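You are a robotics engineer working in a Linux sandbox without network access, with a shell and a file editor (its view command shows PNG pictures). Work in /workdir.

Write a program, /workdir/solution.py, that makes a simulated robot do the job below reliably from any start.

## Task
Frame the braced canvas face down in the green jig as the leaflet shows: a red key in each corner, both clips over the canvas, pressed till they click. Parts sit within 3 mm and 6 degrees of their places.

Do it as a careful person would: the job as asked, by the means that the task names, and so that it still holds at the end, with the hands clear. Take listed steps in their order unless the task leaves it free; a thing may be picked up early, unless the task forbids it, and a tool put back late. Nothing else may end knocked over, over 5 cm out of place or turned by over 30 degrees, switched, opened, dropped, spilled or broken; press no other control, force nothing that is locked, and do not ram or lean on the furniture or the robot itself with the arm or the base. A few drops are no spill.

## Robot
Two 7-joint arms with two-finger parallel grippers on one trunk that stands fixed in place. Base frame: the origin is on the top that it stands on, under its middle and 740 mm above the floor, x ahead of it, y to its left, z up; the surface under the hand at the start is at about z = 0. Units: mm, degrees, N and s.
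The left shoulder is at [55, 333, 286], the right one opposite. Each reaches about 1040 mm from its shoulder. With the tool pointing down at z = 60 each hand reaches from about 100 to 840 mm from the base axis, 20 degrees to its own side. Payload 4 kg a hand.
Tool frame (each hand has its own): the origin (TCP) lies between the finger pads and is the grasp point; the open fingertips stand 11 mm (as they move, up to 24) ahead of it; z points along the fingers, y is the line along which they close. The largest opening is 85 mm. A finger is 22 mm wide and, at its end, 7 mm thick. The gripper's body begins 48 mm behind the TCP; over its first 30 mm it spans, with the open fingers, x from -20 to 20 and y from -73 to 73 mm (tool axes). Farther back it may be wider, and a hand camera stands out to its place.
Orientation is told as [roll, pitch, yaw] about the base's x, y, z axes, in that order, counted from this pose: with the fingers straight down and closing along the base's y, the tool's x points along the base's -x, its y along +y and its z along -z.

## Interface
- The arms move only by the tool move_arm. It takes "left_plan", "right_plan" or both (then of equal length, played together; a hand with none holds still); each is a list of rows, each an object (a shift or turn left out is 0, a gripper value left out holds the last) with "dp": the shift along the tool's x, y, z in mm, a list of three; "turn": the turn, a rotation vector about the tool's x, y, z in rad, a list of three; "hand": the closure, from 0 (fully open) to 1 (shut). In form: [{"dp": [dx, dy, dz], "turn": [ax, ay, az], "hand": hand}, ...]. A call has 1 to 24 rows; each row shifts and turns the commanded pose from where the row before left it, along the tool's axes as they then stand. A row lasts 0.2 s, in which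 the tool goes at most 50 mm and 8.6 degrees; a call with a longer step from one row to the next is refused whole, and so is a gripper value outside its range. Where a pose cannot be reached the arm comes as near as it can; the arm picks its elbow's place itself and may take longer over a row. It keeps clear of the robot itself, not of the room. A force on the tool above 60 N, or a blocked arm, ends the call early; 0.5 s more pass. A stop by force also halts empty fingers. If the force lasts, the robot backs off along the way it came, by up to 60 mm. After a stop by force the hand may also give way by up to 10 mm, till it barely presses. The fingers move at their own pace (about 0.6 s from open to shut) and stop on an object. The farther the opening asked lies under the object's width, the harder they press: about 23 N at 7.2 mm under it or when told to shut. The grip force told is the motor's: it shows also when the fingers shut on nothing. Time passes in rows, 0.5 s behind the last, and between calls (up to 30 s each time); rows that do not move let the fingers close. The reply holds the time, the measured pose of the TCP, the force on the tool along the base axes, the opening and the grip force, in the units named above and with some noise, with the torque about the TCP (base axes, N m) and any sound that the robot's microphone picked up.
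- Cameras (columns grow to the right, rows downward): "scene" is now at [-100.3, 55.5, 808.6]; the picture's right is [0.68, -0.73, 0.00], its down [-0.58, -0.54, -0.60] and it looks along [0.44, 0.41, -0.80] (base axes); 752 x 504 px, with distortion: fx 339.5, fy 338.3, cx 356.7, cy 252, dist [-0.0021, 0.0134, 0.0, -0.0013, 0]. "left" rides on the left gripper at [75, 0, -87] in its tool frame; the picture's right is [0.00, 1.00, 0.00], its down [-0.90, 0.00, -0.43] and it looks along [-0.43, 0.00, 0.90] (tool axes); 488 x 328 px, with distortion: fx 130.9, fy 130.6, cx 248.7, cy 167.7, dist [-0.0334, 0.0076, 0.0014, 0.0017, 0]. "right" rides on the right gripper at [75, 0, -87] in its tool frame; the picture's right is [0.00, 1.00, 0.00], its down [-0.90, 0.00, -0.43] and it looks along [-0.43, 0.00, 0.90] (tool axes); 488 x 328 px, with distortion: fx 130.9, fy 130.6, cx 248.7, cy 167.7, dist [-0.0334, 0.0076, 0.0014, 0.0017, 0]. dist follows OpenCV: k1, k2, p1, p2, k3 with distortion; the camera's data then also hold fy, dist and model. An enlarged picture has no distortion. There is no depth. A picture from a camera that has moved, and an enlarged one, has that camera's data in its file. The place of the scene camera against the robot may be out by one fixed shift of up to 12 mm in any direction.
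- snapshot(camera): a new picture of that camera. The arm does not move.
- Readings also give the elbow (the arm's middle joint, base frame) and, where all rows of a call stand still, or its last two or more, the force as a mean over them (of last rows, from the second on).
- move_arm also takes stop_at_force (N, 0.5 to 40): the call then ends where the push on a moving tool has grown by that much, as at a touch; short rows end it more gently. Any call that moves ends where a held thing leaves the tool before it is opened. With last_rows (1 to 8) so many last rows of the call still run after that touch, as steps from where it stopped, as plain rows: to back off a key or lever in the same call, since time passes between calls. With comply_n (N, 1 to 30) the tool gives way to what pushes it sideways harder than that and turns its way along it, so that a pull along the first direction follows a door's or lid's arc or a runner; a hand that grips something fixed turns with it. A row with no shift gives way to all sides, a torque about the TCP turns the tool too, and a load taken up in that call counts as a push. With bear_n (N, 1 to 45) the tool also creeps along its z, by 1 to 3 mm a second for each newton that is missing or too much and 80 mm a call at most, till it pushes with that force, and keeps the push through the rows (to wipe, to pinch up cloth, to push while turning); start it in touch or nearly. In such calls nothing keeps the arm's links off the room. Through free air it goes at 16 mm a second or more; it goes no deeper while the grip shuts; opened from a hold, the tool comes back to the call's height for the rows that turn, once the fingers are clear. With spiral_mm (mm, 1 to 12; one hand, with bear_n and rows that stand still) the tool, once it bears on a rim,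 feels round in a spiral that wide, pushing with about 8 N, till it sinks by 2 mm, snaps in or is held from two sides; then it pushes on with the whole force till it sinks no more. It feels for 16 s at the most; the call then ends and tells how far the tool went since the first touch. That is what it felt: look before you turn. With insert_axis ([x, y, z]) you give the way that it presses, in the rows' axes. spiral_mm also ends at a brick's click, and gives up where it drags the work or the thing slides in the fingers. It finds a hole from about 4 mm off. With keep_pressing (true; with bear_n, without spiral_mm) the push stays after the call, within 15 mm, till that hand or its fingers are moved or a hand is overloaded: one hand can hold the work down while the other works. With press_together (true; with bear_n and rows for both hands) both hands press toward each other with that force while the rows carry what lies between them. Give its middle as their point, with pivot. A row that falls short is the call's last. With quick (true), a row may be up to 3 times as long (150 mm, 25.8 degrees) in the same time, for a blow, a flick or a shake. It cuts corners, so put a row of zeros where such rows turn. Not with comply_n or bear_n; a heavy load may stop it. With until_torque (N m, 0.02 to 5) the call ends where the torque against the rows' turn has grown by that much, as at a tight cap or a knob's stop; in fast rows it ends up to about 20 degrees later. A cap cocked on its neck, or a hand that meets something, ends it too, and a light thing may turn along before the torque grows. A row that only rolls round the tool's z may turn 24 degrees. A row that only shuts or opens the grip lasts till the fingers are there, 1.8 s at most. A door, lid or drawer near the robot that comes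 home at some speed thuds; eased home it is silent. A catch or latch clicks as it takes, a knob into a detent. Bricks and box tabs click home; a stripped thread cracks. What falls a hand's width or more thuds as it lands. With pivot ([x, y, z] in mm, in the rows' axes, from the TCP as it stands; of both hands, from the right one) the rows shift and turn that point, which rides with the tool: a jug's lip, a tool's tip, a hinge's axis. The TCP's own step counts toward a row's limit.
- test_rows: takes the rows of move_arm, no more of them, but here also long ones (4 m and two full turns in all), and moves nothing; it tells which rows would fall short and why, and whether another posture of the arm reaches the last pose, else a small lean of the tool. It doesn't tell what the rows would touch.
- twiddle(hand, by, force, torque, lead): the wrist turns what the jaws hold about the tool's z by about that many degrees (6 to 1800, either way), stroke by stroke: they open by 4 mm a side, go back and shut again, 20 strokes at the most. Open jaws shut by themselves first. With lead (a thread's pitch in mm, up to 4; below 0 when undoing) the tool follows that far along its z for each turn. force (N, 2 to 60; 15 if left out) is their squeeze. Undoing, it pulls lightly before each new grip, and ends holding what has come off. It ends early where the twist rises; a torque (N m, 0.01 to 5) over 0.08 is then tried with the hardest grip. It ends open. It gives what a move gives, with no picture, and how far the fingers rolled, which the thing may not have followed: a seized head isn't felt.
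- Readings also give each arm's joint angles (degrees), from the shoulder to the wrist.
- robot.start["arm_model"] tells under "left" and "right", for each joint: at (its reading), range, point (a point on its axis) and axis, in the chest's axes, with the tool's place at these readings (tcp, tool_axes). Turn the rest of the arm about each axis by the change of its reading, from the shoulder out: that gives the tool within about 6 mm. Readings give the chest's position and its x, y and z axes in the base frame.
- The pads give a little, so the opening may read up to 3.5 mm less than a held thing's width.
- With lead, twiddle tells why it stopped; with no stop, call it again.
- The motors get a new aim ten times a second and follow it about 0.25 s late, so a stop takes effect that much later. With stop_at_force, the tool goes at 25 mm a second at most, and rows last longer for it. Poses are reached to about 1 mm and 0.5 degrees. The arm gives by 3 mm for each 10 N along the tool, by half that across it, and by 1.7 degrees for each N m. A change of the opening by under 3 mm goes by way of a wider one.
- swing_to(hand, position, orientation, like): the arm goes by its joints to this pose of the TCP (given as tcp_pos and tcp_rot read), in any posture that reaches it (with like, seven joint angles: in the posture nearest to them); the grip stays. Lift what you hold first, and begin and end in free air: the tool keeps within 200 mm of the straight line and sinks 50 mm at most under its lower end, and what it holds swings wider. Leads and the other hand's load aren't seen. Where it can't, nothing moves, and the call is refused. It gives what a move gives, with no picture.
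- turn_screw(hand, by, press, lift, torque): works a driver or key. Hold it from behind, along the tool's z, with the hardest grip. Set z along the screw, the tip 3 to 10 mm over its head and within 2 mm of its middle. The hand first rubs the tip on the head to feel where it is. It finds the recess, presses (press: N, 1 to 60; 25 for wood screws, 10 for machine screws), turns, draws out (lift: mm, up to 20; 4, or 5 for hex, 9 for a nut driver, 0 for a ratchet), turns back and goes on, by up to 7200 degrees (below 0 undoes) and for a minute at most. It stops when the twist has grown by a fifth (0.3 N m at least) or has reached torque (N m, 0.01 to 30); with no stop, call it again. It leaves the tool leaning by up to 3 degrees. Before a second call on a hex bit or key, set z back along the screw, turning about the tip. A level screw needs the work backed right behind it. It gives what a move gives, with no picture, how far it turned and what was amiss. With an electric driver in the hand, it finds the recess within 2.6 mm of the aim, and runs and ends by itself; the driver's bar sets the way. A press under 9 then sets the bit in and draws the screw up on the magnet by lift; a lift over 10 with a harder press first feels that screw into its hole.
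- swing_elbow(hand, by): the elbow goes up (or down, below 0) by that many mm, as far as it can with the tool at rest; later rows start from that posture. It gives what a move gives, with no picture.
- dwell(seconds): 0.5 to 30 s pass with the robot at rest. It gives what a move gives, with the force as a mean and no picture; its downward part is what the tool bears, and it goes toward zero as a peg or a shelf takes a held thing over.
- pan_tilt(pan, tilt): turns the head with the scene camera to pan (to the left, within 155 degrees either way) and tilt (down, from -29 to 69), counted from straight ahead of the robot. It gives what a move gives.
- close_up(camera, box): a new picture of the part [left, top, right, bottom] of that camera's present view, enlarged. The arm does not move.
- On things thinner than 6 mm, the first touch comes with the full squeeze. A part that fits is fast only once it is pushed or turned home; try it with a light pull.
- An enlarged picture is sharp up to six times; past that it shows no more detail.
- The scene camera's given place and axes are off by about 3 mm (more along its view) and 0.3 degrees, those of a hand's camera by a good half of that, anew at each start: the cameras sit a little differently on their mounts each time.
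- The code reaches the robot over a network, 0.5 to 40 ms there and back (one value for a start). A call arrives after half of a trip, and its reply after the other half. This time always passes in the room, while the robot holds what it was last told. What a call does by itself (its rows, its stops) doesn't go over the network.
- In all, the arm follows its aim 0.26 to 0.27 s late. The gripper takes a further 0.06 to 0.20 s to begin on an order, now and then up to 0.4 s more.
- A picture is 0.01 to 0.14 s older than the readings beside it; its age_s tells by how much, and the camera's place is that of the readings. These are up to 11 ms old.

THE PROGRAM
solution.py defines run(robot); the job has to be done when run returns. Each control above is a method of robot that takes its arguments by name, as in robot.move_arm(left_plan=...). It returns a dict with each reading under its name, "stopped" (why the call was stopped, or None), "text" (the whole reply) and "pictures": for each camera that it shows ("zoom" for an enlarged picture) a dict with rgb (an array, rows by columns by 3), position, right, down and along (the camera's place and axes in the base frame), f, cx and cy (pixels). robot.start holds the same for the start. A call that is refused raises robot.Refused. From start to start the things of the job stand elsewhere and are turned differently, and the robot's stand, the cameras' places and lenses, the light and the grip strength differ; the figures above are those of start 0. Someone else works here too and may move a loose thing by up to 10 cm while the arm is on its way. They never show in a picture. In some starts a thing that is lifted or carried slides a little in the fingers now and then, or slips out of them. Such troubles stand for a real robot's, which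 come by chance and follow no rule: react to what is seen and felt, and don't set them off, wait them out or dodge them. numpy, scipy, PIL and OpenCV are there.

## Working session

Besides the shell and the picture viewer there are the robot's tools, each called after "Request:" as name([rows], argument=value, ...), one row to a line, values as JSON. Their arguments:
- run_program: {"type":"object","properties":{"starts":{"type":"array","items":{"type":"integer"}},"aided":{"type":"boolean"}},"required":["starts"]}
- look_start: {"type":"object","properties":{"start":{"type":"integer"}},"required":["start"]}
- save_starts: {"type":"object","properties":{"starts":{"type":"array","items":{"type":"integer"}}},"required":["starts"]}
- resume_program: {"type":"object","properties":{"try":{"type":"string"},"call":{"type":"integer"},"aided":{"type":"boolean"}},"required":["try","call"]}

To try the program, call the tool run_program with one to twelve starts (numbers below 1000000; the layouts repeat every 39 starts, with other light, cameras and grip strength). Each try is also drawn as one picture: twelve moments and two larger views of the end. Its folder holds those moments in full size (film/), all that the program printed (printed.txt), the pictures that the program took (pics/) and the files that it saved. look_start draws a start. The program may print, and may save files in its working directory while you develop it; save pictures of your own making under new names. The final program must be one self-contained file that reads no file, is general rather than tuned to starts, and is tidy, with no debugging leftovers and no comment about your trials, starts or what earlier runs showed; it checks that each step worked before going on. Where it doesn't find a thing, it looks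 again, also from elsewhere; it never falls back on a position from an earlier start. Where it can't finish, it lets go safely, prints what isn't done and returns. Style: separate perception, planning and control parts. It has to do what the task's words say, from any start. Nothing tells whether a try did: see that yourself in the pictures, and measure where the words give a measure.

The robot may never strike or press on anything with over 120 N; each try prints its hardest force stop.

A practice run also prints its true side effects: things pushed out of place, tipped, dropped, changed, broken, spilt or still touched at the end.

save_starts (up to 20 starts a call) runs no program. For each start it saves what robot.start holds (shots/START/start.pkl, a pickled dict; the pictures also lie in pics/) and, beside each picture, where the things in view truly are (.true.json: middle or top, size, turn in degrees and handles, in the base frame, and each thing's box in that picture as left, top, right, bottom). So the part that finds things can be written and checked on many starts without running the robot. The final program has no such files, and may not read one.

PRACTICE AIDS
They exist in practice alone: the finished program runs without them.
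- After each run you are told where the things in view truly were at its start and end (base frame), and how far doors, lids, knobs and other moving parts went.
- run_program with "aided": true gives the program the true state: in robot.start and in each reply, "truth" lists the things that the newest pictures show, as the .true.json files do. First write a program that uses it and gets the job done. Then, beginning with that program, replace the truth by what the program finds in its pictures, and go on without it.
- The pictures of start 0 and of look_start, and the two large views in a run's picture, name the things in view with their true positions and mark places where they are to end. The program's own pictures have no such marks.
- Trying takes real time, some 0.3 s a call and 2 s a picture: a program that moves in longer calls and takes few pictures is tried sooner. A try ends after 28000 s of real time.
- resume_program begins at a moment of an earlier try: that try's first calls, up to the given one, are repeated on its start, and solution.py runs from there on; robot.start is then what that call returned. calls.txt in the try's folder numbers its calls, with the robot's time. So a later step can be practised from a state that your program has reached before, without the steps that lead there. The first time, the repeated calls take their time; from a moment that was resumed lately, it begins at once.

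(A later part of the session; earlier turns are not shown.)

```bash
cd /workdir && cat src/35_world.py src/40_recognition.py src/50_kinematics.py
```

```text
# ======================================================================================
# Perception, part 3: what is known of the table
# ======================================================================================

TABLE_RIGHT = 680.0     # how far to the right of the jig its parts are sought
OWN_RIGHT = 440.0       # up to where nothing of other people's work lies
LOW_RIGHT = 610.0       # up to where nothing tall stands
DOUBT = 8.0             # by how much a wall or the leaflet may be nearer than it seems
TOLERANCE = (2.6, 4 * DEG)      # how far from its place a part may sit
TABLE = Solid(prism(rectangle(-3000, 3000, -3000, 3000), -100, 0))


@dataclass(eq=False)
class Part:
    kind: str
    shape: Shape            # upright or toppled
    pose: np.ndarray
    place: int = None       # which of its kind's places it has been fitted to
    rough: bool = True      # not yet measured from near by
    wear: float = 0.0       # grows with each try at it, so that the others get their turn

    @property
    def toppled(self):
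        return self.shape is not SHAPES[self.kind]

    @property
    def rolled(self):
        """Whether it is a toppled moulding."""
        return self.shape in ROLLED.get(self.kind, ())

    @property
    def astray(self):
        return is_astray(self.shape, self.pose)

    def solids(self):
        return self.shape.solids_at(self.pose)


def is_astray(shape, pose):
    """Whether a part is toppled or lies on something."""
    return shape not in SHAPES.values() or pose[2, 3] > 1


def overlaps(shape, pose, bodies):
    core = apply(pose, shape.skin * [0.7, 0.5, 0] + 3 * UP)
    return any(body.distance(core).min() <= 0 for body in bodies)


class World:
    """The jig's frame has x to the right and y toward the leaflet; the walls are square to it."""

    def __init__(self, mounts):
        self.mounts = mounts    # the robot's fixed parts
        self.jig = self.leaflet = None
        self.left = self.front = self.back = None
        self.parts = []         # those that lie somewhere

    def loose(self, kind):
        return [part for part in self.parts if part.kind == kind and part.place is None]

    def fitted(self, *kinds):
        return [part for part in self.parts if part.kind in kinds and part.place is not None]

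    def missing(self, kind):
        return len(PLACES[kind]) - len(self.loose(kind)) - len(self.fitted(kind))

    def open_places(self, kind):
        return sorted(set(range(len(PLACES[kind]))) - {part.place for part in self.fitted(kind)})

    def next_kind(self):
        return next(filter(self.open_places, PLACES), None)

    def nominal(self, kind, place):
        return self.jig @ PLACES[kind][place]

    def in_place(self, part, place):
        distance, angle = part.shape.gap_between(part.pose, self.nominal(part.kind, place))
        return distance < TOLERANCE[0] and angle < TOLERANCE[1] and not part.toppled

    def has_twin(self, kind, pose):
        """Whether a part of the kind is known to lie there already; one key may lie on another that is fitted."""
        known = self.loose(kind) if kind == "key" else self.loose(kind) + self.fitted(kind)
        return any(norm(part.pose[:2, 3] - pose[:2, 3]) < 14 for part in known)

    def carriers(self, kind, place):
        """The mouldings that a part rests on in its place."""
        point = place_of(self.nominal(kind, place))
        mouldings = self.fitted(*MOULDINGS)
        return sorted(mouldings, key=lambda part: part.solids()[0].distance(point))[:CARRIERS.get(kind, 0)]

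    def seat(self, kind, place):
        """A place, moved along with the mouldings that it is on."""
        pose = self.nominal(kind, place)
        moves = [inverse(pose) @ part.pose @ inverse(self.nominal(part.kind, part.place)) @ pose
                 for part in self.carriers(kind, place)] or [np.eye(4)]
        x, y, yaw = np.mean([(move[0, 3], move[1, 3], yaw_of(move)) for move in moves], 0)
        return pose @ flat(x, y, 0, yaw)

    def things(self, without=None, near=None, within=np.inf):
        """The solids of the jig and the parts; with `near`, of those about that point."""
        bodies = [(JIG, self.jig)] + [(part.shape, part.pose) for part in self.parts if part is not without]
        solids = [solid for shape, pose in bodies for solid in shape.solids_at(pose)]
        return [solid for solid in solids if near is None or solid.distance(near) < within]

    def crowded_out(self, shape, pose):
        """The known parts that cannot be where they were seen if a part lies at the pose."""
        return [part for part in self.parts if overlaps(shape, pose, part.solids())]

    def has_room(self, shape, pose):
        """Whether a part could lie at the pose. A large one may have pushed small loose ones aside."""
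        return not overlaps(shape, pose, JIG.solids_at(self.jig) + self.fixtures()) and all(
            part.shape.small and not shape.small and part.place is None for part in self.crowded_out(shape, pose))

    def settled(self, shape, pose):
        """How a part comes to rest on the table and the things if it is let down over the pose."""
        level = levelled(pose, 0)
        points = shape.skin * np.r_[1 - 2.5 / np.abs(shape.skin[:, :2]).max(0), 1]
        lifts = np.max([solid.top(apply(level, points)) for solid in self.things()], 0) - points[:, 2]
        if lifts.max() < 0.1:
            return level
        # The lowest plane that lifts each point enough: its height, and its slopes split by their sign.
        terms = np.c_[np.ones(len(points)), points[:, :2], -points[:, :2]]
        plane = linprog([1] + [1.5] * 4, -terms, -lifts, bounds=[(0, None)] + [(0, 0.5)] * 4).x
        along_x, along_y = np.arctan(plane[1:3] - plane[3:])
        return level @ rigid(plane[0] * UP, (along_y, -along_x, 0))

    def leaflet_solids(self):
        return [] if self.leaflet is None else STANDING_LEAFLET.solids_at(self.leaflet)

    def fixtures(self):
        return self.leaflet_solids() + self.mounts

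    def furniture(self):
        """The walls, the leaflet, and room on the right for other people's work and a leaflet leaning behind it."""
        def box(x0, x1, y0, y1, height, lean=0.0):
            foot, top = rectangle(x0, x1, y0, y1), rectangle(x0, x1, y0 + lean, y1)
            return Solid(np.vstack([at_height(foot, 0), at_height(top, height)])).moved(self.jig)
        far = 3000
        right = max([LOW_RIGHT] + [(inverse(self.jig) @ part.pose)[0, 3] + 110 for part in self.parts])
        bodies = self.leaflet_solids() + [box(-far, self.left, -far, far, far), box(-far, far, self.back, far, far)]
        return [body.grown(DOUBT) for body in bodies] + [box(right, far, self.front, self.back, 160),
                                                         box(right + 30, far, 60, self.back, 280, LEAFLET[1])]

    def height(self):
        """How high the jig and the parts stand."""
        return max([FRAME_TOP] + [part.shape.corners_at(part.pose)[:, 2].max() for part in self.parts])

    def table_points(self, spacing=16.0):
        x, y = np.meshgrid(np.arange(self.left + spacing, TABLE_RIGHT, spacing),
                           np.arange(self.front + spacing, self.back, spacing))
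        return apply(self.jig, np.c_[x.ravel(), y.ravel(), np.zeros(x.size)])

    def thickest(self, points, radius):
        """Which of the points make up the largest crowd; those beside the jig count most."""
        weights = np.exp(-norm((apply(inverse(self.jig), points) - (-100, -40, 0)) / (620, 300, 1)) ** 4)
        crowd = cdist(points[::len(points) // 300 + 1], points) < radius
        return crowd[np.argmax(crowd @ weights)]

    def move_all(self, change):
        """Moves what was seen so far by a level change of pose."""
        self.jig, self.leaflet = change @ self.jig, change @ self.leaflet
        for part in self.parts:
            part.pose = change @ part.pose

    def chart_over(self, points, margin, cell):
        local = apply(inverse(self.jig), points)[:, :2]
        low = np.maximum(local.min(0) - margin, (self.left, self.front))
        return Chart(self.jig, low, np.minimum(local.max(0) + margin, (TABLE_RIGHT, self.back)), cell)


# ======================================================================================
# Perception, part 4: finding the room and the parts in pictures
# ======================================================================================

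GOOD_FIT = 0.5      # how well a thing's edges have to agree with the pictures
FAIR_FIT = 0.34     # and how well those of each of its details
LIKELY_FIT = 0.65   # above which a candidate is looked at before anything else
PLAIN_FIT = 0.75    # above which there is no need to try other shapes
LEDGES = (BOARD_TOP, BOARD_TOP + LIP_HEIGHT + CLOTH, BOARD_TOP + BLOCK_HEIGHT, FRAME_TOP)     # where a part may land

# The table's borders: direction from the jig, the stretch in which each is sought, and how far along it.
BORDERS = (("left", np.pi, 480, 800, (-350, 300)), ("back", np.pi / 2, 380, 600, (-580, 800)),
           ("front", -np.pi / 2, 200, 700, (-600, 600)))


def guess_jig(view):
    """What looks most like the jig in a wide view of the head camera, its y axis pointing away from the robot."""
    (_, pose), = Chart(np.eye(4), (-100, -700), (900, 900), 4).matches(JIG, [view], 1)
    return pose if pose[:3, 1] @ place_of(pose) > 0 else pose @ flat(0, 0, 0, np.pi)


def find_jig(guess, views):
    """The jig's pose; its height tells by how much that of the camera is out."""
    fit = locate(JIG, guess, views, 10, 4 * DEG, height=12) if views else None
    return fit.pose if fit and fit.score > GOOD_FIT else None


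def find_leaflet(jig, view):
    """The leaflet, which stands behind the jig."""
    fit = locate(STANDING_LEAFLET, jig @ flat(0, 190), [view], 160, 20 * DEG)
    in_sight = view.sees(apply(fit.pose, STANDING_LEAFLET.skin)).mean()
    return fit.pose if fit.score > GOOD_FIT and in_sight > 0.55 else None


def find_border(jig, views, heading, nearest, farthest, along):
    """How far from the jig, in a direction, the table ends at a wall or an edge; None if that is not in sight."""
    chart = Chart(jig @ flat(0, 0, 0, heading - np.pi / 2), (along[0], nearest), (along[1], farthest), 4)
    edges = chart.edges(views, "any", 0, 1.0)
    seen = edges != 0
    strength = (-edges.real * seen).sum(1) / (seen.sum(1) + 20)
    return nearest + 4 * int(strength.argmax()) if strength.max() > 0.15 else None


def candidates(world, kind, views, points, fallen):
    """(shape, pose), the likeliest first, where the views suggest a part that is not known yet.

    A part that may have fallen is also sought toppled, and on top of the other things.
    """
    upright, found = SHAPES[kind], []
    cell, count, most, sag = (1.5, 100, 30, 4) if upright.small else (3, 40, 10, 14)
    layers = [(world.chart_over(points, upright.radius + 20, cell), 0.0)]
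    if fallen and norm(points - place_of(world.jig)).min() < JIG.radius + upright.radius:
        layers += [(world.chart_over(JIG.corners_at(world.jig), 2 * upright.radius, cell), z) for z in LEDGES]
    for shape in LIES[kind] if fallen else [upright]:
        options = []
        for chart, z in layers:
            for score, pose in chart.matches(shape, views, 8 if z else count, z):
                score += 0.3 * colour_match(shape, pose, views) - 0.2 if shape.small else 0
                if score > 0.28:
                    options += [(score - 0.08 * is_astray(shape, rest), shape, rest)
                                for rest in rests(world, shape, pose, fallen)
                                if abs(rest[2, 3] - z) < sag and world.has_room(shape, rest)
                                and not world.has_twin(kind, rest)
                                and (shape.cue != "gold" or gold_share(world, shape, rest, views) > 0.3)]
        found += sorted(options, key=lambda option: -option[0])[:most if shape is upright else most // 2]
    return [(shape, pose) for _, shape, pose in sorted(found, key=lambda option: -option[0])]


def rests(world, shape, pose, fallen):
    """How a part that is seen at a level pose may lie: on the table or, if it may have fallen, on other things."""
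    on_things = [rest for rest in ([world.settled(shape, pose)] if fallen else []) if rest[2, 3] > 0]
    return on_things if pose[2, 3] else [pose] + on_things


def fit_near(shape, pose, views, others, reach):
    """The best fit near a pose. A part that lies level keeps its height, whatever the camera's may be out by."""
    tilted = pose[2, 2] < np.cos(0.5 * DEG)
    fit = locate(shape, pose, views, reach, shape.period / 2 if shape.small else reach / shape.radius, others,
                 height=0 if shape.small else 2, tilt=0.06 * tilted)
    return fit if tilted else replace(fit, pose=levelled(fit.pose, pose[2, 3]))


def suggested(shape, pose, views, others):
    """The fit of a candidate, if the views make a closer look at it worth while."""
    if shape.small:
        fit = refine(shape, pose, views, others, reach=4)
        return fit if fit.score > 0.3 and colour_match(shape, fit.pose, views) > 0.3 else None
    fit = fit_near(shape, pose, views, others, 16)
    return fit if fit.score > 0.45 and min(fit.detail_scores, default=1) > 0.25 else None


def is_sound(fit):
    """Whether the pictures bear out a fit, and each of its details that is in sight."""
    return len(fit.points) > 12 and fit.score > GOOD_FIT and min(fit.detail_scores, default=1) > FAIR_FIT


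def is_plain(fit):
    return fit.score > PLAIN_FIT and min(fit.detail_scores, default=0) > LIKELY_FIT


def is_telling(world, fit):
    """Whether enough of a part is in sight to tell its kind. One end of a moulding does if the others are known."""
    if len(fit.detail_scores) >= min(len(fit.shape.details), 3):
        return True
    return fit.shape.cue == "gold" and is_plain(fit) and not all(map(world.missing, MOULDINGS))


def merit(fit):
    """A fit's score, with credit for a moulding's pockets: little else tells it from one that lies on its back."""
    has_pockets = any(fit.shape is SHAPES[kind] for kind in MOULDINGS)
    return fit.score + 0.4 * has_pockets * np.mean(fit.detail_scores or [FAIR_FIT])


def recognise(shapes, pose, views, others=(), reach=8.0):
    """The fit of a part near the pose, if the views show one. The first of the shapes is the likeliest."""
    fits = []
    for shape in shapes if views else ():
        upright = shape in SHAPES.values()
        for yaw in (0,) if shape.small or upright and shape is shapes[0] else (0, np.pi):
            fits.append(fit_near(shape, pose @ flat(0, 0, 0, yaw), views, others, reach))
        if len(fits) == 1 and is_plain(fits[0]):
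            break
    fit = max(fits, key=lambda fit: merit(fit) + 0.03 * (fit.shape is shapes[0]), default=None)
    return fit if fit and is_sound(fit) else None


def colours_at(points, views, others=()):
    """The colours at those of the points that are in sight."""
    return np.vstack([np.zeros((0, 3))] + [view.colours(points)[view.sees(points, 0, others)] for view in views])


def colour_match(shape, pose, views):
    """From 0 to 1: how much of a key is red, or how much of a clip is grey and darker than what lies around it."""
    body = colours_at(apply(pose, shape.core), views) + 4
    if shape.cue == "red":
        return is_red(body).sum() / (len(body) + 1)
    ground = colours_at(apply(pose, shape.halo), views, [solid.grown(2) for solid in shape.solids_at(pose)]) + 4
    grey = body[body.max(1) < 1.55 * body.min(1)]
    return (1.06 * grey.sum(1)[:, None] < ground.sum(1)).sum() / (len(body) * len(ground) + 1)


def is_red(colours):
    """Red, or pink with glare; not gold, brown or grey."""
    r, g, b = np.moveaxis(colours, -1, 0)
    return r - g > np.maximum(0.13 * r, 3 * (g - b))


def is_gold(colours, white):
    """Gold, or as bright with glare as the picture gets."""
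    r, g, b = colours.T
    return (g - b > 0.25 * (g + b + 8)) & (r > g) | (r > 0.93 * white[0]) & (g > 0.93 * white[1])


def gold_share(world, shape, pose, views, itself=None):
    """How much of a moulding's core looks gold, leaving out where known parts lie before or behind it."""
    line = [(x * shape.radius, y, 0) for x in np.linspace(-0.7, 0.7, 15) for y in (-5, 5)]
    core = apply(pose, shape.solids[0].corners.mean(0) + line)
    known = [solid for part in world.parts if part is not itself and gap_between(part.pose, pose)[0] < 2.5 * shape.radius
             for solid in part.solids()]
    gold = []
    for view in views:
        seen = core[view.sees(core)]
        for solid in known if len(seen) else ():
            seen = seen[~solid.hides(2 * seen - view.eye, view.eye)]
        gold += list(is_gold(view.colours(seen), view.white)) if len(seen) else []
    return sum(gold) / (len(gold) + 2)


def shows_key(seat, views):
    """Whether there is red in both pockets of a key's place, and none about them."""
    def red_share(outline):
        red = is_red(colours_at(apply(seat, at_height(outline, KEY_HEIGHT)), views))
        return red.mean() if len(red) > len(outline) / 3 else np.nan
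    wings = [red_share(circle(2, x, corners=12)) for x in (-6, 6)]
    return all(share > 0.5 for share in wings) and red_share(circle(1) * (15, 10)) < 0.12


def is_mirage(world, fit, views, itself=None):
    """Whether a fit only borrows its looks: from things of another colour, or from a key that sits in its place.

    Glare may take away a small part's colour, so plain edges make up for it. The less it is expected, the more it takes.
    """
    if fit.shape.cue == "gold":
        as_known = itself and itself.shape is fit.shape and is_plain(fit)
        return not as_known and gold_share(world, fit.shape, fit.pose, views, itself) < 0.6
    needed = 0.6 if itself else 0.78 if is_astray(fit.shape, fit.pose) else 0.68
    if fit.shape.small and fit.score + 0.25 * colour_match(fit.shape, fit.pose, views) < needed:
        return True
    return fit.shape.cue == "red" and any(norm(key.pose[:2, 3] - fit.pose[:2, 3]) < 14 and shows_key(key.pose, views)
                                          for key in world.fitted("key"))


def fit_in_hand(load, tool, views):
    """Where a held part is; it may have slid down between the pads."""
    shape, pose = load.part.shape, tool @ load.in_tool
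    twists = in_axes(tool, ALL_MOVES)
    slack = (0.7, 0.4, 1.0, 0.01, 0.01, 0.3 if shape is SHAPES["clip"] else 0.01)
    fits = [refine(shape, shifted(pose, -slide * UP), views, (), twists, slack, reach=9) for slide in (0, 5, 8, 11)]
    return max(fits, key=lambda fit: fit.score + 0.07 * (fit is fits[0]))


# ======================================================================================
# Planning, part 1: the arms' kinematics and bodies
# ======================================================================================

TOOL_DOWN = np.diag([-1.0, 1.0, -1.0, 1.0])     # fingers straight down, closing along y
TURN_WEIGHT = 300.0                             # mm that count as much as one radian

# Balls that cover an arm: the joint whose frame carries it (7 is the tool), its place, its radius.
ARM_BALLS = np.array(
    [(1, 0, y, z, 50) for y, z in ((-40, 0), (40, 0), (-28, 70), (28, 70))] + [(1, 0, 0, 140, 56)]
    + [(2, 0, 0, z, 52) for z in (0, 70)] + [(2, 0, y, 140, 48) for y in (-22, 22)]
    + [(3, 0, y, 0, 50) for y in (-32, 32)]
    + [(3, 0, 0, 70, 58), (3, 0, 0, 140, 46), (4, 0, 0, 0, 42), (4, 0, 0, 55, 46)]
    + [(5, 0, y, 0, 42) for y in (-22, 22)] + [(5, 0, 0, 55, 48), (6, 0, 0, 0, 42)]
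    + [(7, 0, 0, -160, 46), (7, 55, 0, -155, 36), (7, 0, 0, -110, 46), (7, 72, 0, -100, 32)]
    + [(7, 0, y, -62, 36) for y in (-38, 0, 38)], float)
SHOULDER, ELBOW, FOREARM, HAND, PALM = 2, 9, 11, 19, 23     # where these end or begin among the balls
CAMERA_MOUNT = camera_pose({"position": (75, 0, -87), "right": (0, 1, 0),
                            "down": (-0.9024, 0, -0.431), "along": (-0.431, 0, 0.9024)})

# What carries the head: a drum, a plate and a pole; and all that with the head itself.
STAND = Balls.joined([Balls.along((0, 0, 10), (0, 0, 50), 54), Balls.along((18, 0, 95), (-110, 0, 95), 42),
                      Balls.along((0, 0, 100), (-130, 0, 660), 24)])
MAST = Balls.joined([STAND, Balls([(-145, 0, 780)], 110)])


def tool_pose(position, roll_pitch_yaw):
    """The pose that a reading of the robot tells."""
    return rigid(position, Rotation.from_euler("xyz", roll_pitch_yaw, degrees=True).as_rotvec()) @ TOOL_DOWN


def roll_pitch_yaw(pose):
    return Rotation.from_matrix((pose @ TOOL_DOWN)[:3, :3]).as_euler("xyz", degrees=True).tolist()


def spins(axis, angles):
    """A stack of rotations about y (axis 1) or z (axis 2)."""
    i, j = (2, 0) if axis == 1 else (0, 1)
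    turns = np.zeros((len(angles), 3, 3))
    turns[:, axis, axis] = 1
    turns[:, i, i] = turns[:, j, j] = np.cos(angles)
    turns[:, j, i] = np.sin(angles)
    turns[:, i, j] = -turns[:, j, i]
    return turns


class Chain:
    """One arm. With all joints at zero it stands upright, its axes along z and y in turn."""

    def __init__(self, model, chest):
        pose, points, axes = rigid(chest), [], []
        for axis, point, reading in zip(unit(np.array(model["axis"])), np.array(model["point"]), model["at"]):
            points.append(apply(pose, point))
            axes.append(pose[:3, :3] @ axis)
            pose = pose @ rigid(point, -reading * DEG * axis) @ rigid(-point)
        self.points = np.vstack(points + [apply(pose, model["tcp"])])
        self.signs = np.round(np.sum(axes, 1))
        self.tool_axes = np.round(pose[:3, :3] @ np.transpose(model["tool_axes"]))
        self.low, self.high = np.transpose(model["range"]) * DEG
        self.shoulder = np.r_[self.points[0, :2], self.points[1, 2]]
        self.upper, self.fore, self.hand = np.diff(self.points[[1, 3, 5, 7], 2])
        self.refused = np.zeros((0, 7))     # postures that the robot would not go to

    def frames(self, postures):
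        """The poses of the seven joints and of the tool, for each posture."""
        postures = np.atleast_2d(postures) * self.signs
        frames = np.tile(np.eye(4), (len(postures), 8, 1, 1))
        turn, place = np.eye(3), self.points[0]
        for j in range(7):
            turn = turn @ spins(2 - j % 2, postures[:, j])
            frames[:, j, :3, :3], frames[:, j, :3, 3] = turn, place
            place = place + turn @ (self.points[j + 1] - self.points[j])
        frames[:, 7, :3, :3], frames[:, 7, :3, 3] = turn @ self.tool_axes, place
        return frames

    def tools(self, postures):
        return self.frames(postures)[:, 7]

    def settle(self, postures, poses, rounds=4):
        """The nearest postures that give the tool poses, and how far each one misses."""
        for last in range(rounds, -1, -1):
            frames = self.frames(postures)
            tools = frames[:, 7]
            turn = Rotation.from_matrix(poses[..., :3, :3] @ tools[:, :3, :3].transpose(0, 2, 1))
            miss = np.c_[poses[..., :3, 3] - tools[:, :3, 3], TURN_WEIGHT * turn.as_rotvec()]
            if not last:
                return postures, norm(miss)
            axes = np.stack([frames[:, j, :3, 2 - j % 2] * self.signs[j] for j in range(7)], 1)
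            levers = tools[:, None, :3, 3] - frames[:, :7, :3, 3]
            rates = np.concatenate([np.cross(axes, levers), TURN_WEIGHT * axes], 2)
            gain = np.linalg.solve(rates.transpose(0, 2, 1) @ rates + 4 * np.eye(6), miss[..., None])
            postures = postures + (rates @ gain)[..., 0].clip(-0.4, 0.4)

    def within_range(self, postures, margin=2 * DEG):
        return np.all((postures > self.low + margin) & (postures < self.high - margin), -1)

    def postures(self, pose, rolls=np.arange(-75, 76, 15) * DEG):
        """Postures that give the tool pose, for several rolls of the upper arm."""
        wrist = place_of(pose) - self.hand * pose[:3, 2] - self.shoulder
        cosine = (wrist @ wrist - self.upper ** 2 - self.fore ** 2) / (2 * self.upper * self.fore)
        if not np.cos(self.high[3]) < cosine < 0.995:
            return np.zeros((0, 7))
        out = self.fore * np.sqrt(1 - cosine ** 2)
        rolls = rolls[np.abs(out * np.sin(rolls)) < 0.95 * norm(wrist[:2])]
        aside = out * np.sin(rolls)
        ahead = np.sqrt(wrist[:2] @ wrist[:2] - aside ** 2)
        arm = [np.arctan2(wrist[1], wrist[0]) - np.arctan2(aside, ahead),
               np.arctan2(ahead, wrist[2]) - np.arctan2(out * np.cos(rolls), self.upper + self.fore * cosine),
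               rolls, np.full(len(rolls), np.arccos(cosine))]
        forearm = spins(2, arm[0]) @ spins(1, arm[1]) @ spins(2, arm[2]) @ spins(1, arm[3])
        rest = forearm.transpose(0, 2, 1) @ pose[:3, :3] @ self.tool_axes.T
        guesses = np.column_stack(arm + [np.arctan2(rest[:, 1, 2], rest[:, 0, 2]), np.arccos(rest[:, 2, 2].clip(-1, 1)),
                                         np.arctan2(rest[:, 2, 1], -rest[:, 2, 0])])
        postures, miss = self.settle(guesses * self.signs, pose, 3)
        postures = wrap(postures)
        return postures[(miss < 1) & self.within_range(postures)]

    def balls(self, postures, in_tool=np.zeros((0, 4))):
        """Centres (posture, ball, 3) and radii of the arm's balls and of further ones that the tool carries."""
        table = np.vstack([ARM_BALLS, np.c_[np.full(len(in_tool), 7), in_tool]])
        frames = self.frames(postures)[:, table[:, 0].astype(int)]
        return np.einsum("nbij,bj->nbi", frames[..., :3, :3], table[:, 1:4]) + frames[..., :3, 3], table[:, 4]

    def column(self):
        """The part of the arm that stays in place."""
        return Balls.along(self.shoulder * [1, 1, 0], self.shoulder - [0, 0, 40], 50)

    def body(self, posture, opening=FULL_OPENING, with_hand=True):
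        centres, radii = self.balls(posture, finger_balls(opening))
        end = None if with_hand else HAND
        return Balls.joined([Balls(centres[0, :end], radii[:end]), self.column()])


def finger_balls(opening):
    inner = opening / 2
    return np.array([(0, s * y, z, radius) for s in (-1, 1) for y, z, radius in
                     ((inner + 12, -25, 25), (inner + 6, fingertip(opening) - 13, 14))])
```

```bash
cd /workdir && head -c 29000 src/60_planning.py
```

```text
# ======================================================================================
# Planning, part 2: free postures, and routes between them
# ======================================================================================

HOVER = 75.0            # how high over the table a part's underside is carried
LOOSE_HEIGHT = MOULDING_HEIGHT + PIN_HEIGHT
LINK_SLACK, HAND_SLACK = 20.0, 6.0
SWING_SLACK = 18.0      # how much further the hand and its load keep from the furniture on their way
SIGHT_LINE = unit(np.array([0, -0.2, 1]))      # in a hand camera's axes: clear of the fingers


@dataclass
class Load:
    """A part in the fingers."""
    part: Part
    grasp: "Grasp"
    in_tool: np.ndarray     # the part's pose in the tool frame, as last measured
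    goal: "Goal"
    tries: int = 2          # how often it may still be offered to a place before it has to be taken anew


class Space:
    """The room that one arm has, with its fingers at an opening and with what they hold."""

    def __init__(self, world, chain, other_arm, opening=50.0, load=None):
        self.chain, self.load = chain, load
        self.furniture = world.furniture()
        self.bodies = Balls.joined([MAST, other_arm])
        self.floor = world.height() + 8
        self.jig = Solid(prism(rectangle(*np.outer(BOARD_HALF, (-1, 1)).ravel()), 0, self.floor)).moved(world.jig)
        self.in_tool = finger_balls(opening)
        if load:
            points = np.vstack([solid.points(30) for solid in load.part.shape.solids_at(load.in_tool)])
            self.in_tool = np.vstack([self.in_tool, np.c_[points, np.zeros(len(points))]])

    def clearance(self, postures, at_work=False):
        """How much room each posture has to spare; at work, the fingers may go in among the things."""
        centres, radii = self.chain.balls(postures, self.in_tool)
        room = self.bodies.distance(centres)
        room[:, FOREARM:] = np.minimum(room[:, FOREARM:], self.chain.column().distance(centres[:, FOREARM:]))
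        to_furniture = np.min([body.distance(centres) for body in self.furniture], 0)
        if at_work:
            room = np.min([room, centres[..., 2] - LOOSE_HEIGHT, self.jig.distance(centres)], 0)
            room[:, PALM:] = np.inf
        else:
            room = np.minimum(room, centres[..., 2] - self.floor)
            to_furniture[:, HAND:] -= SWING_SLACK
        room = np.minimum(room, to_furniture)
        upper_arm = norm(centres[:, HAND:, None] - centres[:, None, :ELBOW]) - radii[:ELBOW]
        room[:, HAND:] = np.minimum(room[:, HAND:], upper_arm.min(2))
        slack = np.where(np.arange(len(radii)) < HAND, LINK_SLACK, HAND_SLACK)
        return (room - radii - slack)[:, SHOULDER:].min(1)

    def is_free(self, postures):
        return self.chain.within_range(postures, 4 * DEG) & (self.clearance(postures) > 0)

    def strain(self, postures, room):
        """A cost for being cramped, near a joint's limit or stretched out."""
        to_limit = np.minimum(postures - self.chain.low, self.chain.high - postures).min(1)
        return (np.maximum(1 - room / 25, 0) + np.maximum(1 - to_limit / (10 * DEG), 0)
                + 2 * np.maximum(1 - postures[:, 3] / (35 * DEG), 0) + 0.4 * np.abs(postures[:, [2, 4]]).max(1))

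    def stances(self, pose, lift=0.0, onward=()):
        """Free postures `lift` above a tool pose, and their costs. From them the tool can go down and shift onward."""
        above = self.chain.postures(shifted(pose, lift * UP)) if pose[2, 2] < -0.4 else np.zeros((0, 7))
        if not len(above):
            return above, np.zeros(0)
        postures, room = above, self.clearance(above, True)
        good = cdist(above, self.chain.refused, "chebyshev").min(1, initial=np.inf) > 10 * DEG
        for target in [pose] + [shifted(pose, shift) for shift in onward]:
            postures, miss = self.chain.settle(postures, target)
            room = np.minimum(room, self.clearance(postures, True))
            good = good & (room > 0) & (miss < 1) & self.chain.within_range(postures, 3 * DEG)
        return above[good], np.maximum(self.strain(above, room), self.strain(postures, room))[good]

    def upright(self, tools):
        """Where the top of the load, or the back of the empty hand, points."""
        return tools[:, :3, :3] @ (self.load.in_tool[:3, 2] if self.load else -UP)

    def passable(self, start, end, gently):
        """Whether the joints can go evenly from one posture to the other; gently is level and low."""
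        path = np.linspace(start, end, int(np.abs(end - start).max() / (2.5 * DEG)) + 3)
        tools = self.chain.tools(path)
        places = tools[:, :3, 3]
        chord = places[-1] - places[0]
        share = ((places - places[0]) @ chord / max(chord @ chord, 1)).clip(0, 1)
        heights, lean = places[:, 2], np.arccos(self.upright(tools)[:, 2].clip(-1, 1))
        if norm(places - places[0] - share[:, None] * chord).max() > 160 or heights.min() < min(heights[[0, -1]]) - 35:
            return False
        if gently and (heights.max() > max(heights[[0, -1]]) + 30 or lean.max() > max(lean[[0, -1]]) + 12 * DEG):
            return False
        room = self.clearance(path)
        leaving = [room[i] + 0.15 * norm(places - places[i]) for i in (0, -1)]
        return np.all(room > np.minimum(np.min(leaving, 0), 0) - 3)

    def waypoints(self, start, end, count, gently, random):
        """Free postures scattered about the way between two others, many of them upright."""
        share, spread = random.uniform(0.05, 0.95, (count, 1)), random.uniform(0, 0.8, (count, 1)) ** 2
        scattered = start + share * (end - start) + spread * random.normal(size=(count, 7))
        tools = self.chain.tools(scattered)
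        up = self.upright(tools)
        righting = unit(np.cross(up, UP)) * np.arccos(up[:, 2:].clip(-1, 1))
        tools[:, :3, :3] = Rotation.from_rotvec(righting).as_matrix() @ tools[:, :3, :3]
        heights = self.chain.tools(np.array([start, end]))[:, 2, 3]
        tools[:, 2, 3] = np.interp(share[:, 0], (0, 1), heights) + (20 if gently else 350) * random.uniform(size=count) ** 3
        postures, miss = self.chain.settle(scattered, tools, 6)
        postures = np.vstack([postures[miss < 30], scattered[:0 if gently else count // 2]])
        return postures[self.is_free(postures)]

    def route(self, start, end, known, random, detour=False):
        """The postures to swing through, perhaps some known ones, and at last `end`; None if there is no way."""
        for gently, count, known_count in ((bool(self.load), 120, 0), (bool(self.load), 300, 8), (False, 300, 8)):
            if not detour and self.passable(start, end, gently):
                return [end]
            between = self.waypoints(start, end, count, gently, random)
            way = self.shortest_way(np.vstack([start, end, between, *known[:known_count]]), gently)
            if way:
                return way
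        return self.explore(start, end, random)

    def shortest_way(self, nodes, gently):
        """The way from the first of some postures to the second, through at least one of the others."""
        lengths, free = cdist(nodes, nodes, "chebyshev") + 0.1 * cdist(nodes, nodes) + 0.3, set()
        lengths[0, 1] = lengths[1, 0] = np.inf
        for _ in range(500):
            _, onward = dijkstra(lengths, indices=1, return_predecessors=True)
            if onward[0] < 0:
                break
            way = [0]
            while way[-1] != 1:
                way.append(onward[way[-1]])
            for leg in set(zip(way, way[1:])) - free:
                if self.passable(*nodes[list(leg)], gently):
                    free.add(leg)
                else:
                    lengths[leg] = lengths[leg[::-1]] = np.inf
            if free.issuperset(zip(way, way[1:])):
                return list(nodes[way[1:]])
        return None

    def explore(self, start, end, random):
        """Finds a way through a tight spot by growing trees of short swings from both ends till they meet."""
        trees = [[start]], [[end]]
        for turn in range(3000):
            own, other = trees[turn % 2], trees[1 - turn % 2]
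            target = start + random.uniform() * (end - start) + random.normal(0, 0.9, 7)
            branch = own[norm(np.array([way[-1] for way in own]) - target).argmin()]
            step = branch[-1] + random.uniform(0.1, 0.8) * unit(target - branch[-1])
            if self.is_free(step) and self.passable(branch[-1], step, False):
                own.append(branch + [step])
                back = other[norm(np.array([way[-1] for way in other]) - step).argmin()]
                if self.passable(step, back[-1], False):
                    way = own[-1] + back[::-1]
                    return self.shortened(way[::-1] if turn % 2 else way)
        return None

    def shortened(self, way):
        """Those postures after the first of a free way that cannot be skipped."""
        if len(way) == 1:
            return []
        last = max(i for i in range(1, len(way)) if i == 1 or self.passable(way[0], way[i], False))
        return [way[last]] + self.shortened(way[last:])


def travel(starts, ends):
    """The cost of going from each of some postures to each of some others."""
    return 0.4 * cdist(np.atleast_2d(starts), np.atleast_2d(ends), "chebyshev")


def resting_posture(world, chain, other_chain):
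    """Upright, with the hand high up and turned away from the other arm as far as the walls allow."""
    outward = -np.sign(chain.shoulder[1])
    postures = np.array([(outward * swing, -8, 0, 62, 0, 100, 0) for swing in (40, 25, 10, -5, -20, -35, -50)]) * DEG
    room = Space(world, chain, other_chain.column()).clearance(postures)
    return postures[np.argmax(np.minimum(room, 30))]


# ======================================================================================
# Planning, part 3: grasps, transfers and places to look from
# ======================================================================================

@dataclass
class Grip:
    """How a shape is taken."""
    lows: list          # (height of the fingertips over the part's underside, cost)
    top: float          # up to where the pads touch it
    ways: list          # (turn of the hand against the part in degrees, width between the pads, cost)
    offsets: list       # (along the pads, cost)
    tilt: float = 0.0   # of the hand toward the part's +y, in degrees; the other measures are tilted with it
    aside: float = 0.0  # of the hand along that y
    roll: float = 0.0   # how far a toppled moulding is then turned toward its -y side, in degrees


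def either_way(*offsets):
    return [(0, 0)] + [(sign * offset, cost) for offset, cost in offsets for sign in (-1, 1)]


def across(width, cost=0.0):
    return [(yaw, width, cost) for yaw in (0, 180)]


def lengthwise(width, cost=0.0):
    return [(yaw, width, cost) for yaw in (-90, 90)]


def rolling_grip(shape, tilt, depth, roll):
    """Across, and only `depth` down the sides, so that the lower finger stays off the table when the hand turns."""
    _, y, z = apply(rigid(turn=(tilt * DEG, 0, 0)), np.vstack([solid.corners for solid in shape.solids[:2]])).T
    low = min(z[side * y > (side * y).max() - 0.5].max() for side in (-1, 1)) - depth
    return Grip([(low, 0)], z.max(), across(np.ptp(y)), ALONG_MOULDING, tilt, (y.min() + y.max()) / 2, roll)


ALONG_MOULDING = either_way((22, 0.8), (44, 2.3))
MOULDING_GRIP = Grip([(9.5, 0), (BOARD_TOP + 3, 2.75)], MOULDING_HEIGHT, across(MOULDING_WIDTH), ALONG_MOULDING)
KNOB = 2 * CLIP_RADIUS
TO_CAMERA = [(-4, 0), (2, 1)]       # offsets that keep the pads off the table when a part is turned up
RISKY = 20.0                        # the cost of a grasp that is only tried when nothing else is left
GRIPS = {
    SHAPES["long moulding"]: MOULDING_GRIP,
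    SHAPES["short moulding"]: MOULDING_GRIP,
    **{shape: rolling_grip(shape, *way) for shape, way in zip(
        ROLLED["long moulding"] + ROLLED["short moulding"],
        ((0, 11, 50), (0, 5.5, 43), (30, 6.5, 50), (24.3, 11, 70), (0, 11, 50), (15, 5.5, 61), (24.3, 11, 70)))},
    SHAPES["canvas"]: Grip([(5, 0)], CANVAS_HEIGHT, lengthwise(BRACE_WIDTH), either_way((15, 0.5))),
    SHAPES["key"]: Grip([(4.8, 0), (10, RISKY)], KEY_HEIGHT, lengthwise(2 * KEY[0]) + across(2 * KEY[1], 2.5),
                        either_way((6, 4))),
    KEY_ON_SIDE: Grip([(3, 0)], 2 * KEY[1], across(2 * KEY[0]) + lengthwise(KEY_HEIGHT, 1), TO_CAMERA),
    KEY_ON_END: Grip([(3, 0)], 2 * KEY[0], across(2 * KEY[1]) + lengthwise(KEY_HEIGHT, 1), TO_CAMERA),
    SHAPES["clip"]: Grip([(5.5, 0)], CLIP_HEIGHT, [(yaw - 90, KNOB, abs(yaw) / 120) for yaw in range(-150, 181, 30)],
                         either_way((6, 4))),
    CLIP_ON_TOP: Grip([(3, 0)], CLIP_HEIGHT, across(KNOB), TO_CAMERA),
    **{shape: Grip([(3, 0)], KNOB, across(KNOB), either_way((8.5, 0), (11, 1))) for shape in CLIPS_ON_SIDE}}
LEANS = (0, 12, -12, 24, -24, 36, -36, 48, 60)      # above 0 the camera is on the upper side
RIGHTING = 72 * DEG     # how far a toppled key or clip is turned; it falls the rest of the way
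SWEEP = 45.0            # how far the opening hand draws a rolled moulding on, so that it trips over
TURNING_HEIGHT = 14.0   # how far over the table such turns end
FINGER_MARGIN = 2.5
RELEASE_PLAY = 8.0      # how much wider than the part the fingers open to let go of it


@dataclass(eq=False)
class Grasp:
    tool: np.ndarray    # the tool's pose in the part's frame
    width: float        # of the part between the pads; 0 if the closed fingers only press on it
    opening: float      # on the way down
    cost: float


@dataclass(eq=False)
class Goal:
    pose: np.ndarray
    place: int = None   # None for a free spot on the table


@dataclass
class Transfer:
    cost: float
    side: str
    part: Part
    grasp: Grasp
    posture: np.ndarray     # hovering over the part
    goal: Goal


def pads_over(turned, opening, low, top):
    """The tool pose whose pads reach down to `low`, with what they cover below `top` about the z axis."""
    x, z = np.meshgrid(np.linspace(-PAD_HALF_WIDTH, PAD_HALF_WIDTH, 23), fingertip(opening) - np.arange(PAD_LENGTH))
    pad = apply(turned, np.c_[x.ravel(), np.zeros(x.size), z.ravel()])
    rise = low - pad[:, 2].min()
    x, y, _ = pad[pad[:, 2] + rise <= top].mean(0)
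    return shifted(turned, (-x, -y, rise))


def leaning(yaw, lean):
    """The hand, turned about the vertical and leaning about its closing line, in degrees."""
    return flat(0, 0, 0, yaw * DEG) @ TOOL_DOWN @ rigid(turn=(0, lean * DEG, 0))


@lru_cache(maxsize=None)
def grasps(shape):
    """All grasps of a shape, the best first."""
    grip, found = GRIPS[shape], []
    for (yaw, width, way_cost), (offset, offset_cost), (low, low_cost), lean in itertools.product(
            grip.ways, grip.offsets, grip.lows, LEANS):
        tool = shifted(pads_over(leaning(yaw, lean), width, low, grip.top), offset * flat(0, 0, 0, yaw * DEG)[:3, 0])
        tool = rigid(turn=(-grip.tilt * DEG, 0, 0)) @ shifted(tool, (0, grip.aside, 0))
        cost = way_cost + offset_cost + low_cost + (abs(lean) / 15) ** 1.5
        found += [Grasp(tool, width, width + 18, cost), Grasp(tool, width, width + 9, cost + 0.5)]
    return sorted(found, key=lambda grasp: grasp.cost)


@lru_cache(maxsize=None)
def touches(shape):
    """Ways to set the closed fingers on top of a shape, a little above it; beside the pin, if it has one."""
    height = max(solid.corners[:, 2].max() for solid in shape.solids[:2]) + FINGER_MARGIN + 0.5
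    spots = (-25, 25) if shape is SHAPES["long moulding"] else (0,)
    found = [Grasp(shifted(pads_over(leaning(yaw, lean), 0, height, height + 0.5), (x, 0, 0)), 0, 0, abs(lean) / 12)
             for x, yaw, lean in itertools.product(spots, range(0, 360, 30), LEANS)]
    return sorted(found, key=lambda grasp: grasp.cost)


@lru_cache(maxsize=None)
def footprint(shape):
    """Points over the table that a part takes up with the fingers, and with the hand if that is to roll it over."""
    corners = shape.corners_at(np.eye(4))
    bodies = [Solid(corners), Solid(prism(circle(grasps(shape)[0].opening / 2 + 12, corners=8), 0, 1))]
    if GRIPS[shape].roll:
        bodies += [Solid(np.vstack([corners, corners - (0, SWEEP + 15, 0)])), Solid(prism(rectangle(-60, 60, -190, 0), 0, 1))]
    points = np.vstack([body.points(6) for body in bodies]) * (1, 1, 0)
    return points[np.unique(np.round(points / 12), axis=0, return_index=True)[1]]


def is_on_edge(part, pose):
    """Whether this is the pose in which a toppled moulding is held to be tripped over."""
    return part.rolled and pose[2, 1] > 0.6


def sweep_from(pose):
    """The level shift that trips it over."""
    return -SWEEP * levelled(pose, 0)[:3, 1]


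@lru_cache(maxsize=None)
def gripper_skin(opening):
    return np.vstack([solid.points(5) for solid in gripper_solids(opening)])


def finger_room(tool, opening, bodies, height=40.0):
    """The least distance from the gripper, up to a height over the TCP, to the bodies."""
    points = apply(tool, gripper_skin(opening))
    points = points[points[:, 2] < tool[2, 3] + height]
    return min([body.distance(points).min(initial=np.inf) for body in bodies], default=np.inf)


def held_pose(part, grasp, tool):
    """A part's pose in the tool frame once the pads have squared it up and centred it."""
    x, _, z = apply(inverse(tool), place_of(part.pose))
    pose = inverse(grasp.tool)
    pose[[0, 2], 3] = x, z
    return pose


def lift_from(pose):
    return max(HOVER - pose[2, 3], 45.0)


class Planner:
    """Chooses what an arm is to do. While one arm works, the other is at rest."""

    def __init__(self, world, chains):
        self.world, self.chains = world, chains
        self.random = np.random.default_rng(0)

    def other_chain(self, side):
        return next(chain for name, chain in self.chains.items() if name != side)

    def rest(self, side):
        return resting_posture(self.world, self.chains[side], self.other_chain(side))

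    def space(self, side):
        other = self.other_chain(side)
        return Space(self.world, self.chains[side], other.body(resting_posture(self.world, other, self.chains[side])))

    def targets(self, part):
        """Where a part is wanted: in an open place or, if it is toppled, where it can be set up again."""
        turns = part.shape.like_turns
        if not part.toppled:
            return [Goal(self.world.seat(part.kind, place) @ turn, place)
                    for place in self.world.open_places(part.kind) for turn in turns]
        tilt = rigid(turn=(GRIPS[part.shape].roll * DEG, 0, 0) if part.rolled else (0, -RIGHTING, 0))
        tilt = shifted(tilt, (TURNING_HEIGHT - part.shape.corners_at(tilt)[:, 2].min()) * UP)
        if part.rolled:
            return [Goal(spot @ tilt) for spot in self.handiest(self.free_spots(part, 5), np.s_[:60:3])]
        spots = np.array([flat(x, y) for x, y in np.unique(self.free_spots(part, 45)[:, :2, 3], axis=0)])
        return [Goal(spot @ flat(0, 0, 0, yaw * DEG) @ tilt @ turn)
                for spot in self.handiest(spots, np.s_[:6:5]) for yaw in range(0, 360, 45) for turn in turns]

    def handiest(self, poses, ranks):
        """For each arm, the poses of these ranks when sorted by how easy they are to work at."""
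        places = poses.reshape(-1, 4, 4)[:, :2, 3]
        costs = [np.abs(norm(places - chain.shoulder[:2]) - 560) + 0.3 * norm(places - self.world.jig[:2, 3])
                 for chain in self.chains.values()]
        return [poses[i] for cost in costs for i in np.argsort(cost)[ranks]]

    def fingers_fit(self, part, pose, tool, opening):
        """Whether the open fingers would have room around the part, if it lay at the pose."""
        point = place_of(pose @ tool)
        bodies = self.world.things(part, point, 110) + part.shape.solids_at(pose) + [TABLE]
        return finger_room(pose @ tool, opening, bodies) > FINGER_MARGIN and all(
            self.is_clear(shifted(pose @ tool, lift * UP), opening) for lift in (0, lift_from(pose)))

    def is_clear(self, tool, opening):
        """Whether the gripper keeps off the leaflet and the robot's fixed parts."""
        near = [body for body in self.world.fixtures() if body.distance(place_of(tool)) < 130]
        return finger_room(tool, opening, near, np.inf) > FINGER_MARGIN

    def stances(self, space, part, pose, tool, opening):
        onward = [sweep_from(pose) - TURNING_HEIGHT * UP] if is_on_edge(part, pose) else []
        postures, costs = space.stances(pose @ tool, lift_from(pose), onward)
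        fit = len(postures) and self.fingers_fit(part, pose, tool, opening)
        return (postures, costs) if fit else (postures[:0], costs[:0])

    def deliveries(self, space, part, grasp, goals):
        """(goal, postures over it, their costs) for the goals that a part can be brought to in a grasp."""
        options = []
        for goal in goals:
            sinks = POCKET_DEPTH * (part.kind == "key" and goal.place is not None)      # further than the fingers go
            options.append((goal, *self.stances(space, part, shifted(goal.pose, sinks * UP), grasp.tool,
                                                grasp.width + RELEASE_PLAY)))
        return [option for option in options if len(option[1])]

    def direct(self, parts, goals, starts, choices, limit=np.inf):
        """The cheapest way to take one of the parts to one of the goals, in one of the grasps to choose from.

        `starts` holds, for each arm that may do it, its posture and the cost of calling on it.
        """
        best, spaces = None, {side: self.space(side) for side in starts}
        for grasp, side in itertools.product(choices, starts) if goals else ():
            if grasp.cost > min(limit, best.grasp.cost + 1.2 if best else np.inf):
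                break
            posture, first_cost = starts[side]
            picks = [(part, *self.stances(spaces[side], part, part.pose, grasp.tool, grasp.opening)) for part in parts]
            picks = [pick for pick in picks if len(pick[1])]
            puts = self.deliveries(spaces[side], picks[0][0], grasp, goals) if picks else []
            for (part, hovers, costs), (goal, overs, put_costs) in itertools.product(picks, puts):
                totals = (first_cost + grasp.cost + part.wear + costs + travel(posture, hovers)[0]
                          + (travel(hovers, overs) + put_costs).min(1))
                if best is None or totals.min() < best.cost:
                    best = Transfer(totals.min(), side, part, grasp, hovers[totals.argmin()], goal)
        return best

    def room_for(self, part, poses, outline):
        """For each of some poses of a part at one height, the room between an outline of it and all else."""
        world = self.world
        outlines = (outline * [1, 1, 0] + 3 * UP) @ poses[:, :3, :3].transpose(0, 2, 1) + poses[:, None, :3, 3]
        things = [solid for solid in world.things(part) if solid.corners[:, 2].max() > poses[0, 2, 3] + 1]
        room = [body.distance(outlines) for body in things + world.furniture() + world.fixtures()]
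        return np.min(room + [apply(inverse(world.jig), outlines)[..., 1] - world.front - 20], 0).min(1)

    def free_spots(self, part, room=12):
        """Poses on the table with room around them for the part and the fingers."""
        world = self.world
        spots = itertools.product(np.arange(world.left + 100, OWN_RIGHT - part.shape.radius, 40),
                                  np.arange(world.front + 80, world.back - 100, 40),
                                  np.arange(0, part.shape.period, np.pi / 4))
        poses = np.array([world.jig @ flat(x, y, 0, yaw) for x, y, yaw in spots])
        for stride in (9, 1):
            poses = poses[self.room_for(part, poses, footprint(part.shape)[::stride]) > room] if len(poses) else poses
        return poses

    def drag_goals(self, part):
        """Spots that a part can be drawn to without touching anything, and at which it can be taken."""
        spaces = [self.space(side) for side in self.chains]
        for reach in (15, 30, 55, 90)[0 if part.shape.small else 1:]:
            found = []
            for shift in at_height(circle(reach, corners=16), 0):
                way = np.array([shifted(part.pose, share * shift) for share in np.linspace(0, 1, 7)])
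                room = self.room_for(part, way, part.shape.skin)
                if room.min() > min(room[0], 4) - 0.5 and room[-1] > reach / 4 and any(
                        len(self.stances(space, part, way[-1], grasp.tool, grasp.opening + 5)[0])
                        for grasp in grasps(part.shape)[:40] for space in spaces):
                    found.append((room[-1], Goal(way[-1])))
            if found:
                return [goal for _, goal in sorted(found, key=lambda option: -option[0])[:2]]
        return []

    def finishers(self, part, targets, count=4):
        """The best (grasp, side) in which a part can be brought to one of its targets."""
        spaces = {side: self.space(side) for side in self.chains}
        return list(itertools.islice(((grasp, side) for grasp, side in itertools.product(grasps(part.shape), spaces)
                                      if self.deliveries(spaces[side], part, grasp, targets)), count))

    def staging_goals(self, part, first, finishers, count=8):
        """Free spots in reach of the first arm at which the part can be taken in a finishing grasp."""
        spaces = {side: self.space(side) for side in self.chains}

        def awkwardness(pose):
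            sides = {first, finishers[0][1]}
            return (max(abs(norm(pose[:2, 3] - self.chains[side].shoulder[:2]) - 460) for side in sides)
                    + 0.15 * norm(place_of(pose) - place_of(self.world.jig)))
        spots = sorted(self.free_spots(part), key=awkwardness)[:200]
        good = (Goal(pose) for pose in spots if any(
            len(self.stances(spaces[side], part, pose, grasp.tool, grasp.opening)[0]) for grasp, side in finishers))
        return list(itertools.islice(good, count))

    def transfer(self, parts, starts):
        """What to do next with one of some like parts: take it to a target or to a handier spot, or draw it free."""
        def cheapest(options):
            return min(filter(None, options), key=lambda option: option.cost, default=None)

        def staging(choices):
            return cheapest(self.direct([part], self.staging_goals(part, side, finishers), {side: start}, choices)
                            for part, (side, start) in itertools.product(parts, starts.items()))

        shape, targets = parts[0].shape, self.targets(parts[0])
        finishers = self.finishers(parts[0], targets)
        if not finishers:
            return None
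        safe, risky = ([grasp for grasp in grasps(shape) if (grasp.cost >= RISKY) == wanted] for wanted in (False, True))
        return (self.direct(parts, targets, starts, safe, max(4.0, finishers[-1][0].cost + 0.1))
                or staging(safe)
                or self.direct(parts, targets, starts, safe)
                or cheapest(self.direct([part], self.drag_goals(part), starts, touches(shape)) for part in parts)
                or staging(risky))

    def goals_for(self, side, load):
        """Lists of goals for a held part, the most wanted first."""
        part = load.part
        targets = self.targets(part)
        if load.goal:
            yield [goal for goal in [load.goal] if load.tries or goal.place is None]
            yield targets if load.tries else []
        finishers = self.finishers(part, targets)
        yield self.staging_goals(part, side, finishers, 20) if finishers else []
        yield [Goal(pose) for pose in self.random.permutation(self.free_spots(part))[:150]]

    def delivery(self, side, load, posture):
        """Where to bring a held part, and the posture over that goal; None if there is nowhere."""
        for goals in self.goals_for(side, load):
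            options = [(cost, goal, over)
                       for goal, overs, costs in self.deliveries(self.space(side), load.part, load.grasp, goals)
                       for over, cost in zip(overs, costs + travel(posture, overs)[0])]
            if options:
                return min(options, key=lambda option: option[0])[1:]
        return None

    def lookouts(self, side, points, distance, posture):
        """(cost, posture, yaw) from which a hand's camera looks at the points, the cheapest first."""
        space, points, found = self.space(side), np.atleast_2d(points), []
        for yaw, lean in itertools.product(range(-180, 180, 30), (0, 20, -20, -35)):
            tool = leaning(yaw, lean)
            tool = shifted(tool, points.mean(0) - apply(tool @ CAMERA_MOUNT, distance * SIGHT_LINE))
            postures, costs = space.stances(tool)
            free = space.clearance(postures) > 8 if len(postures) else []
            if any(free):
         
```

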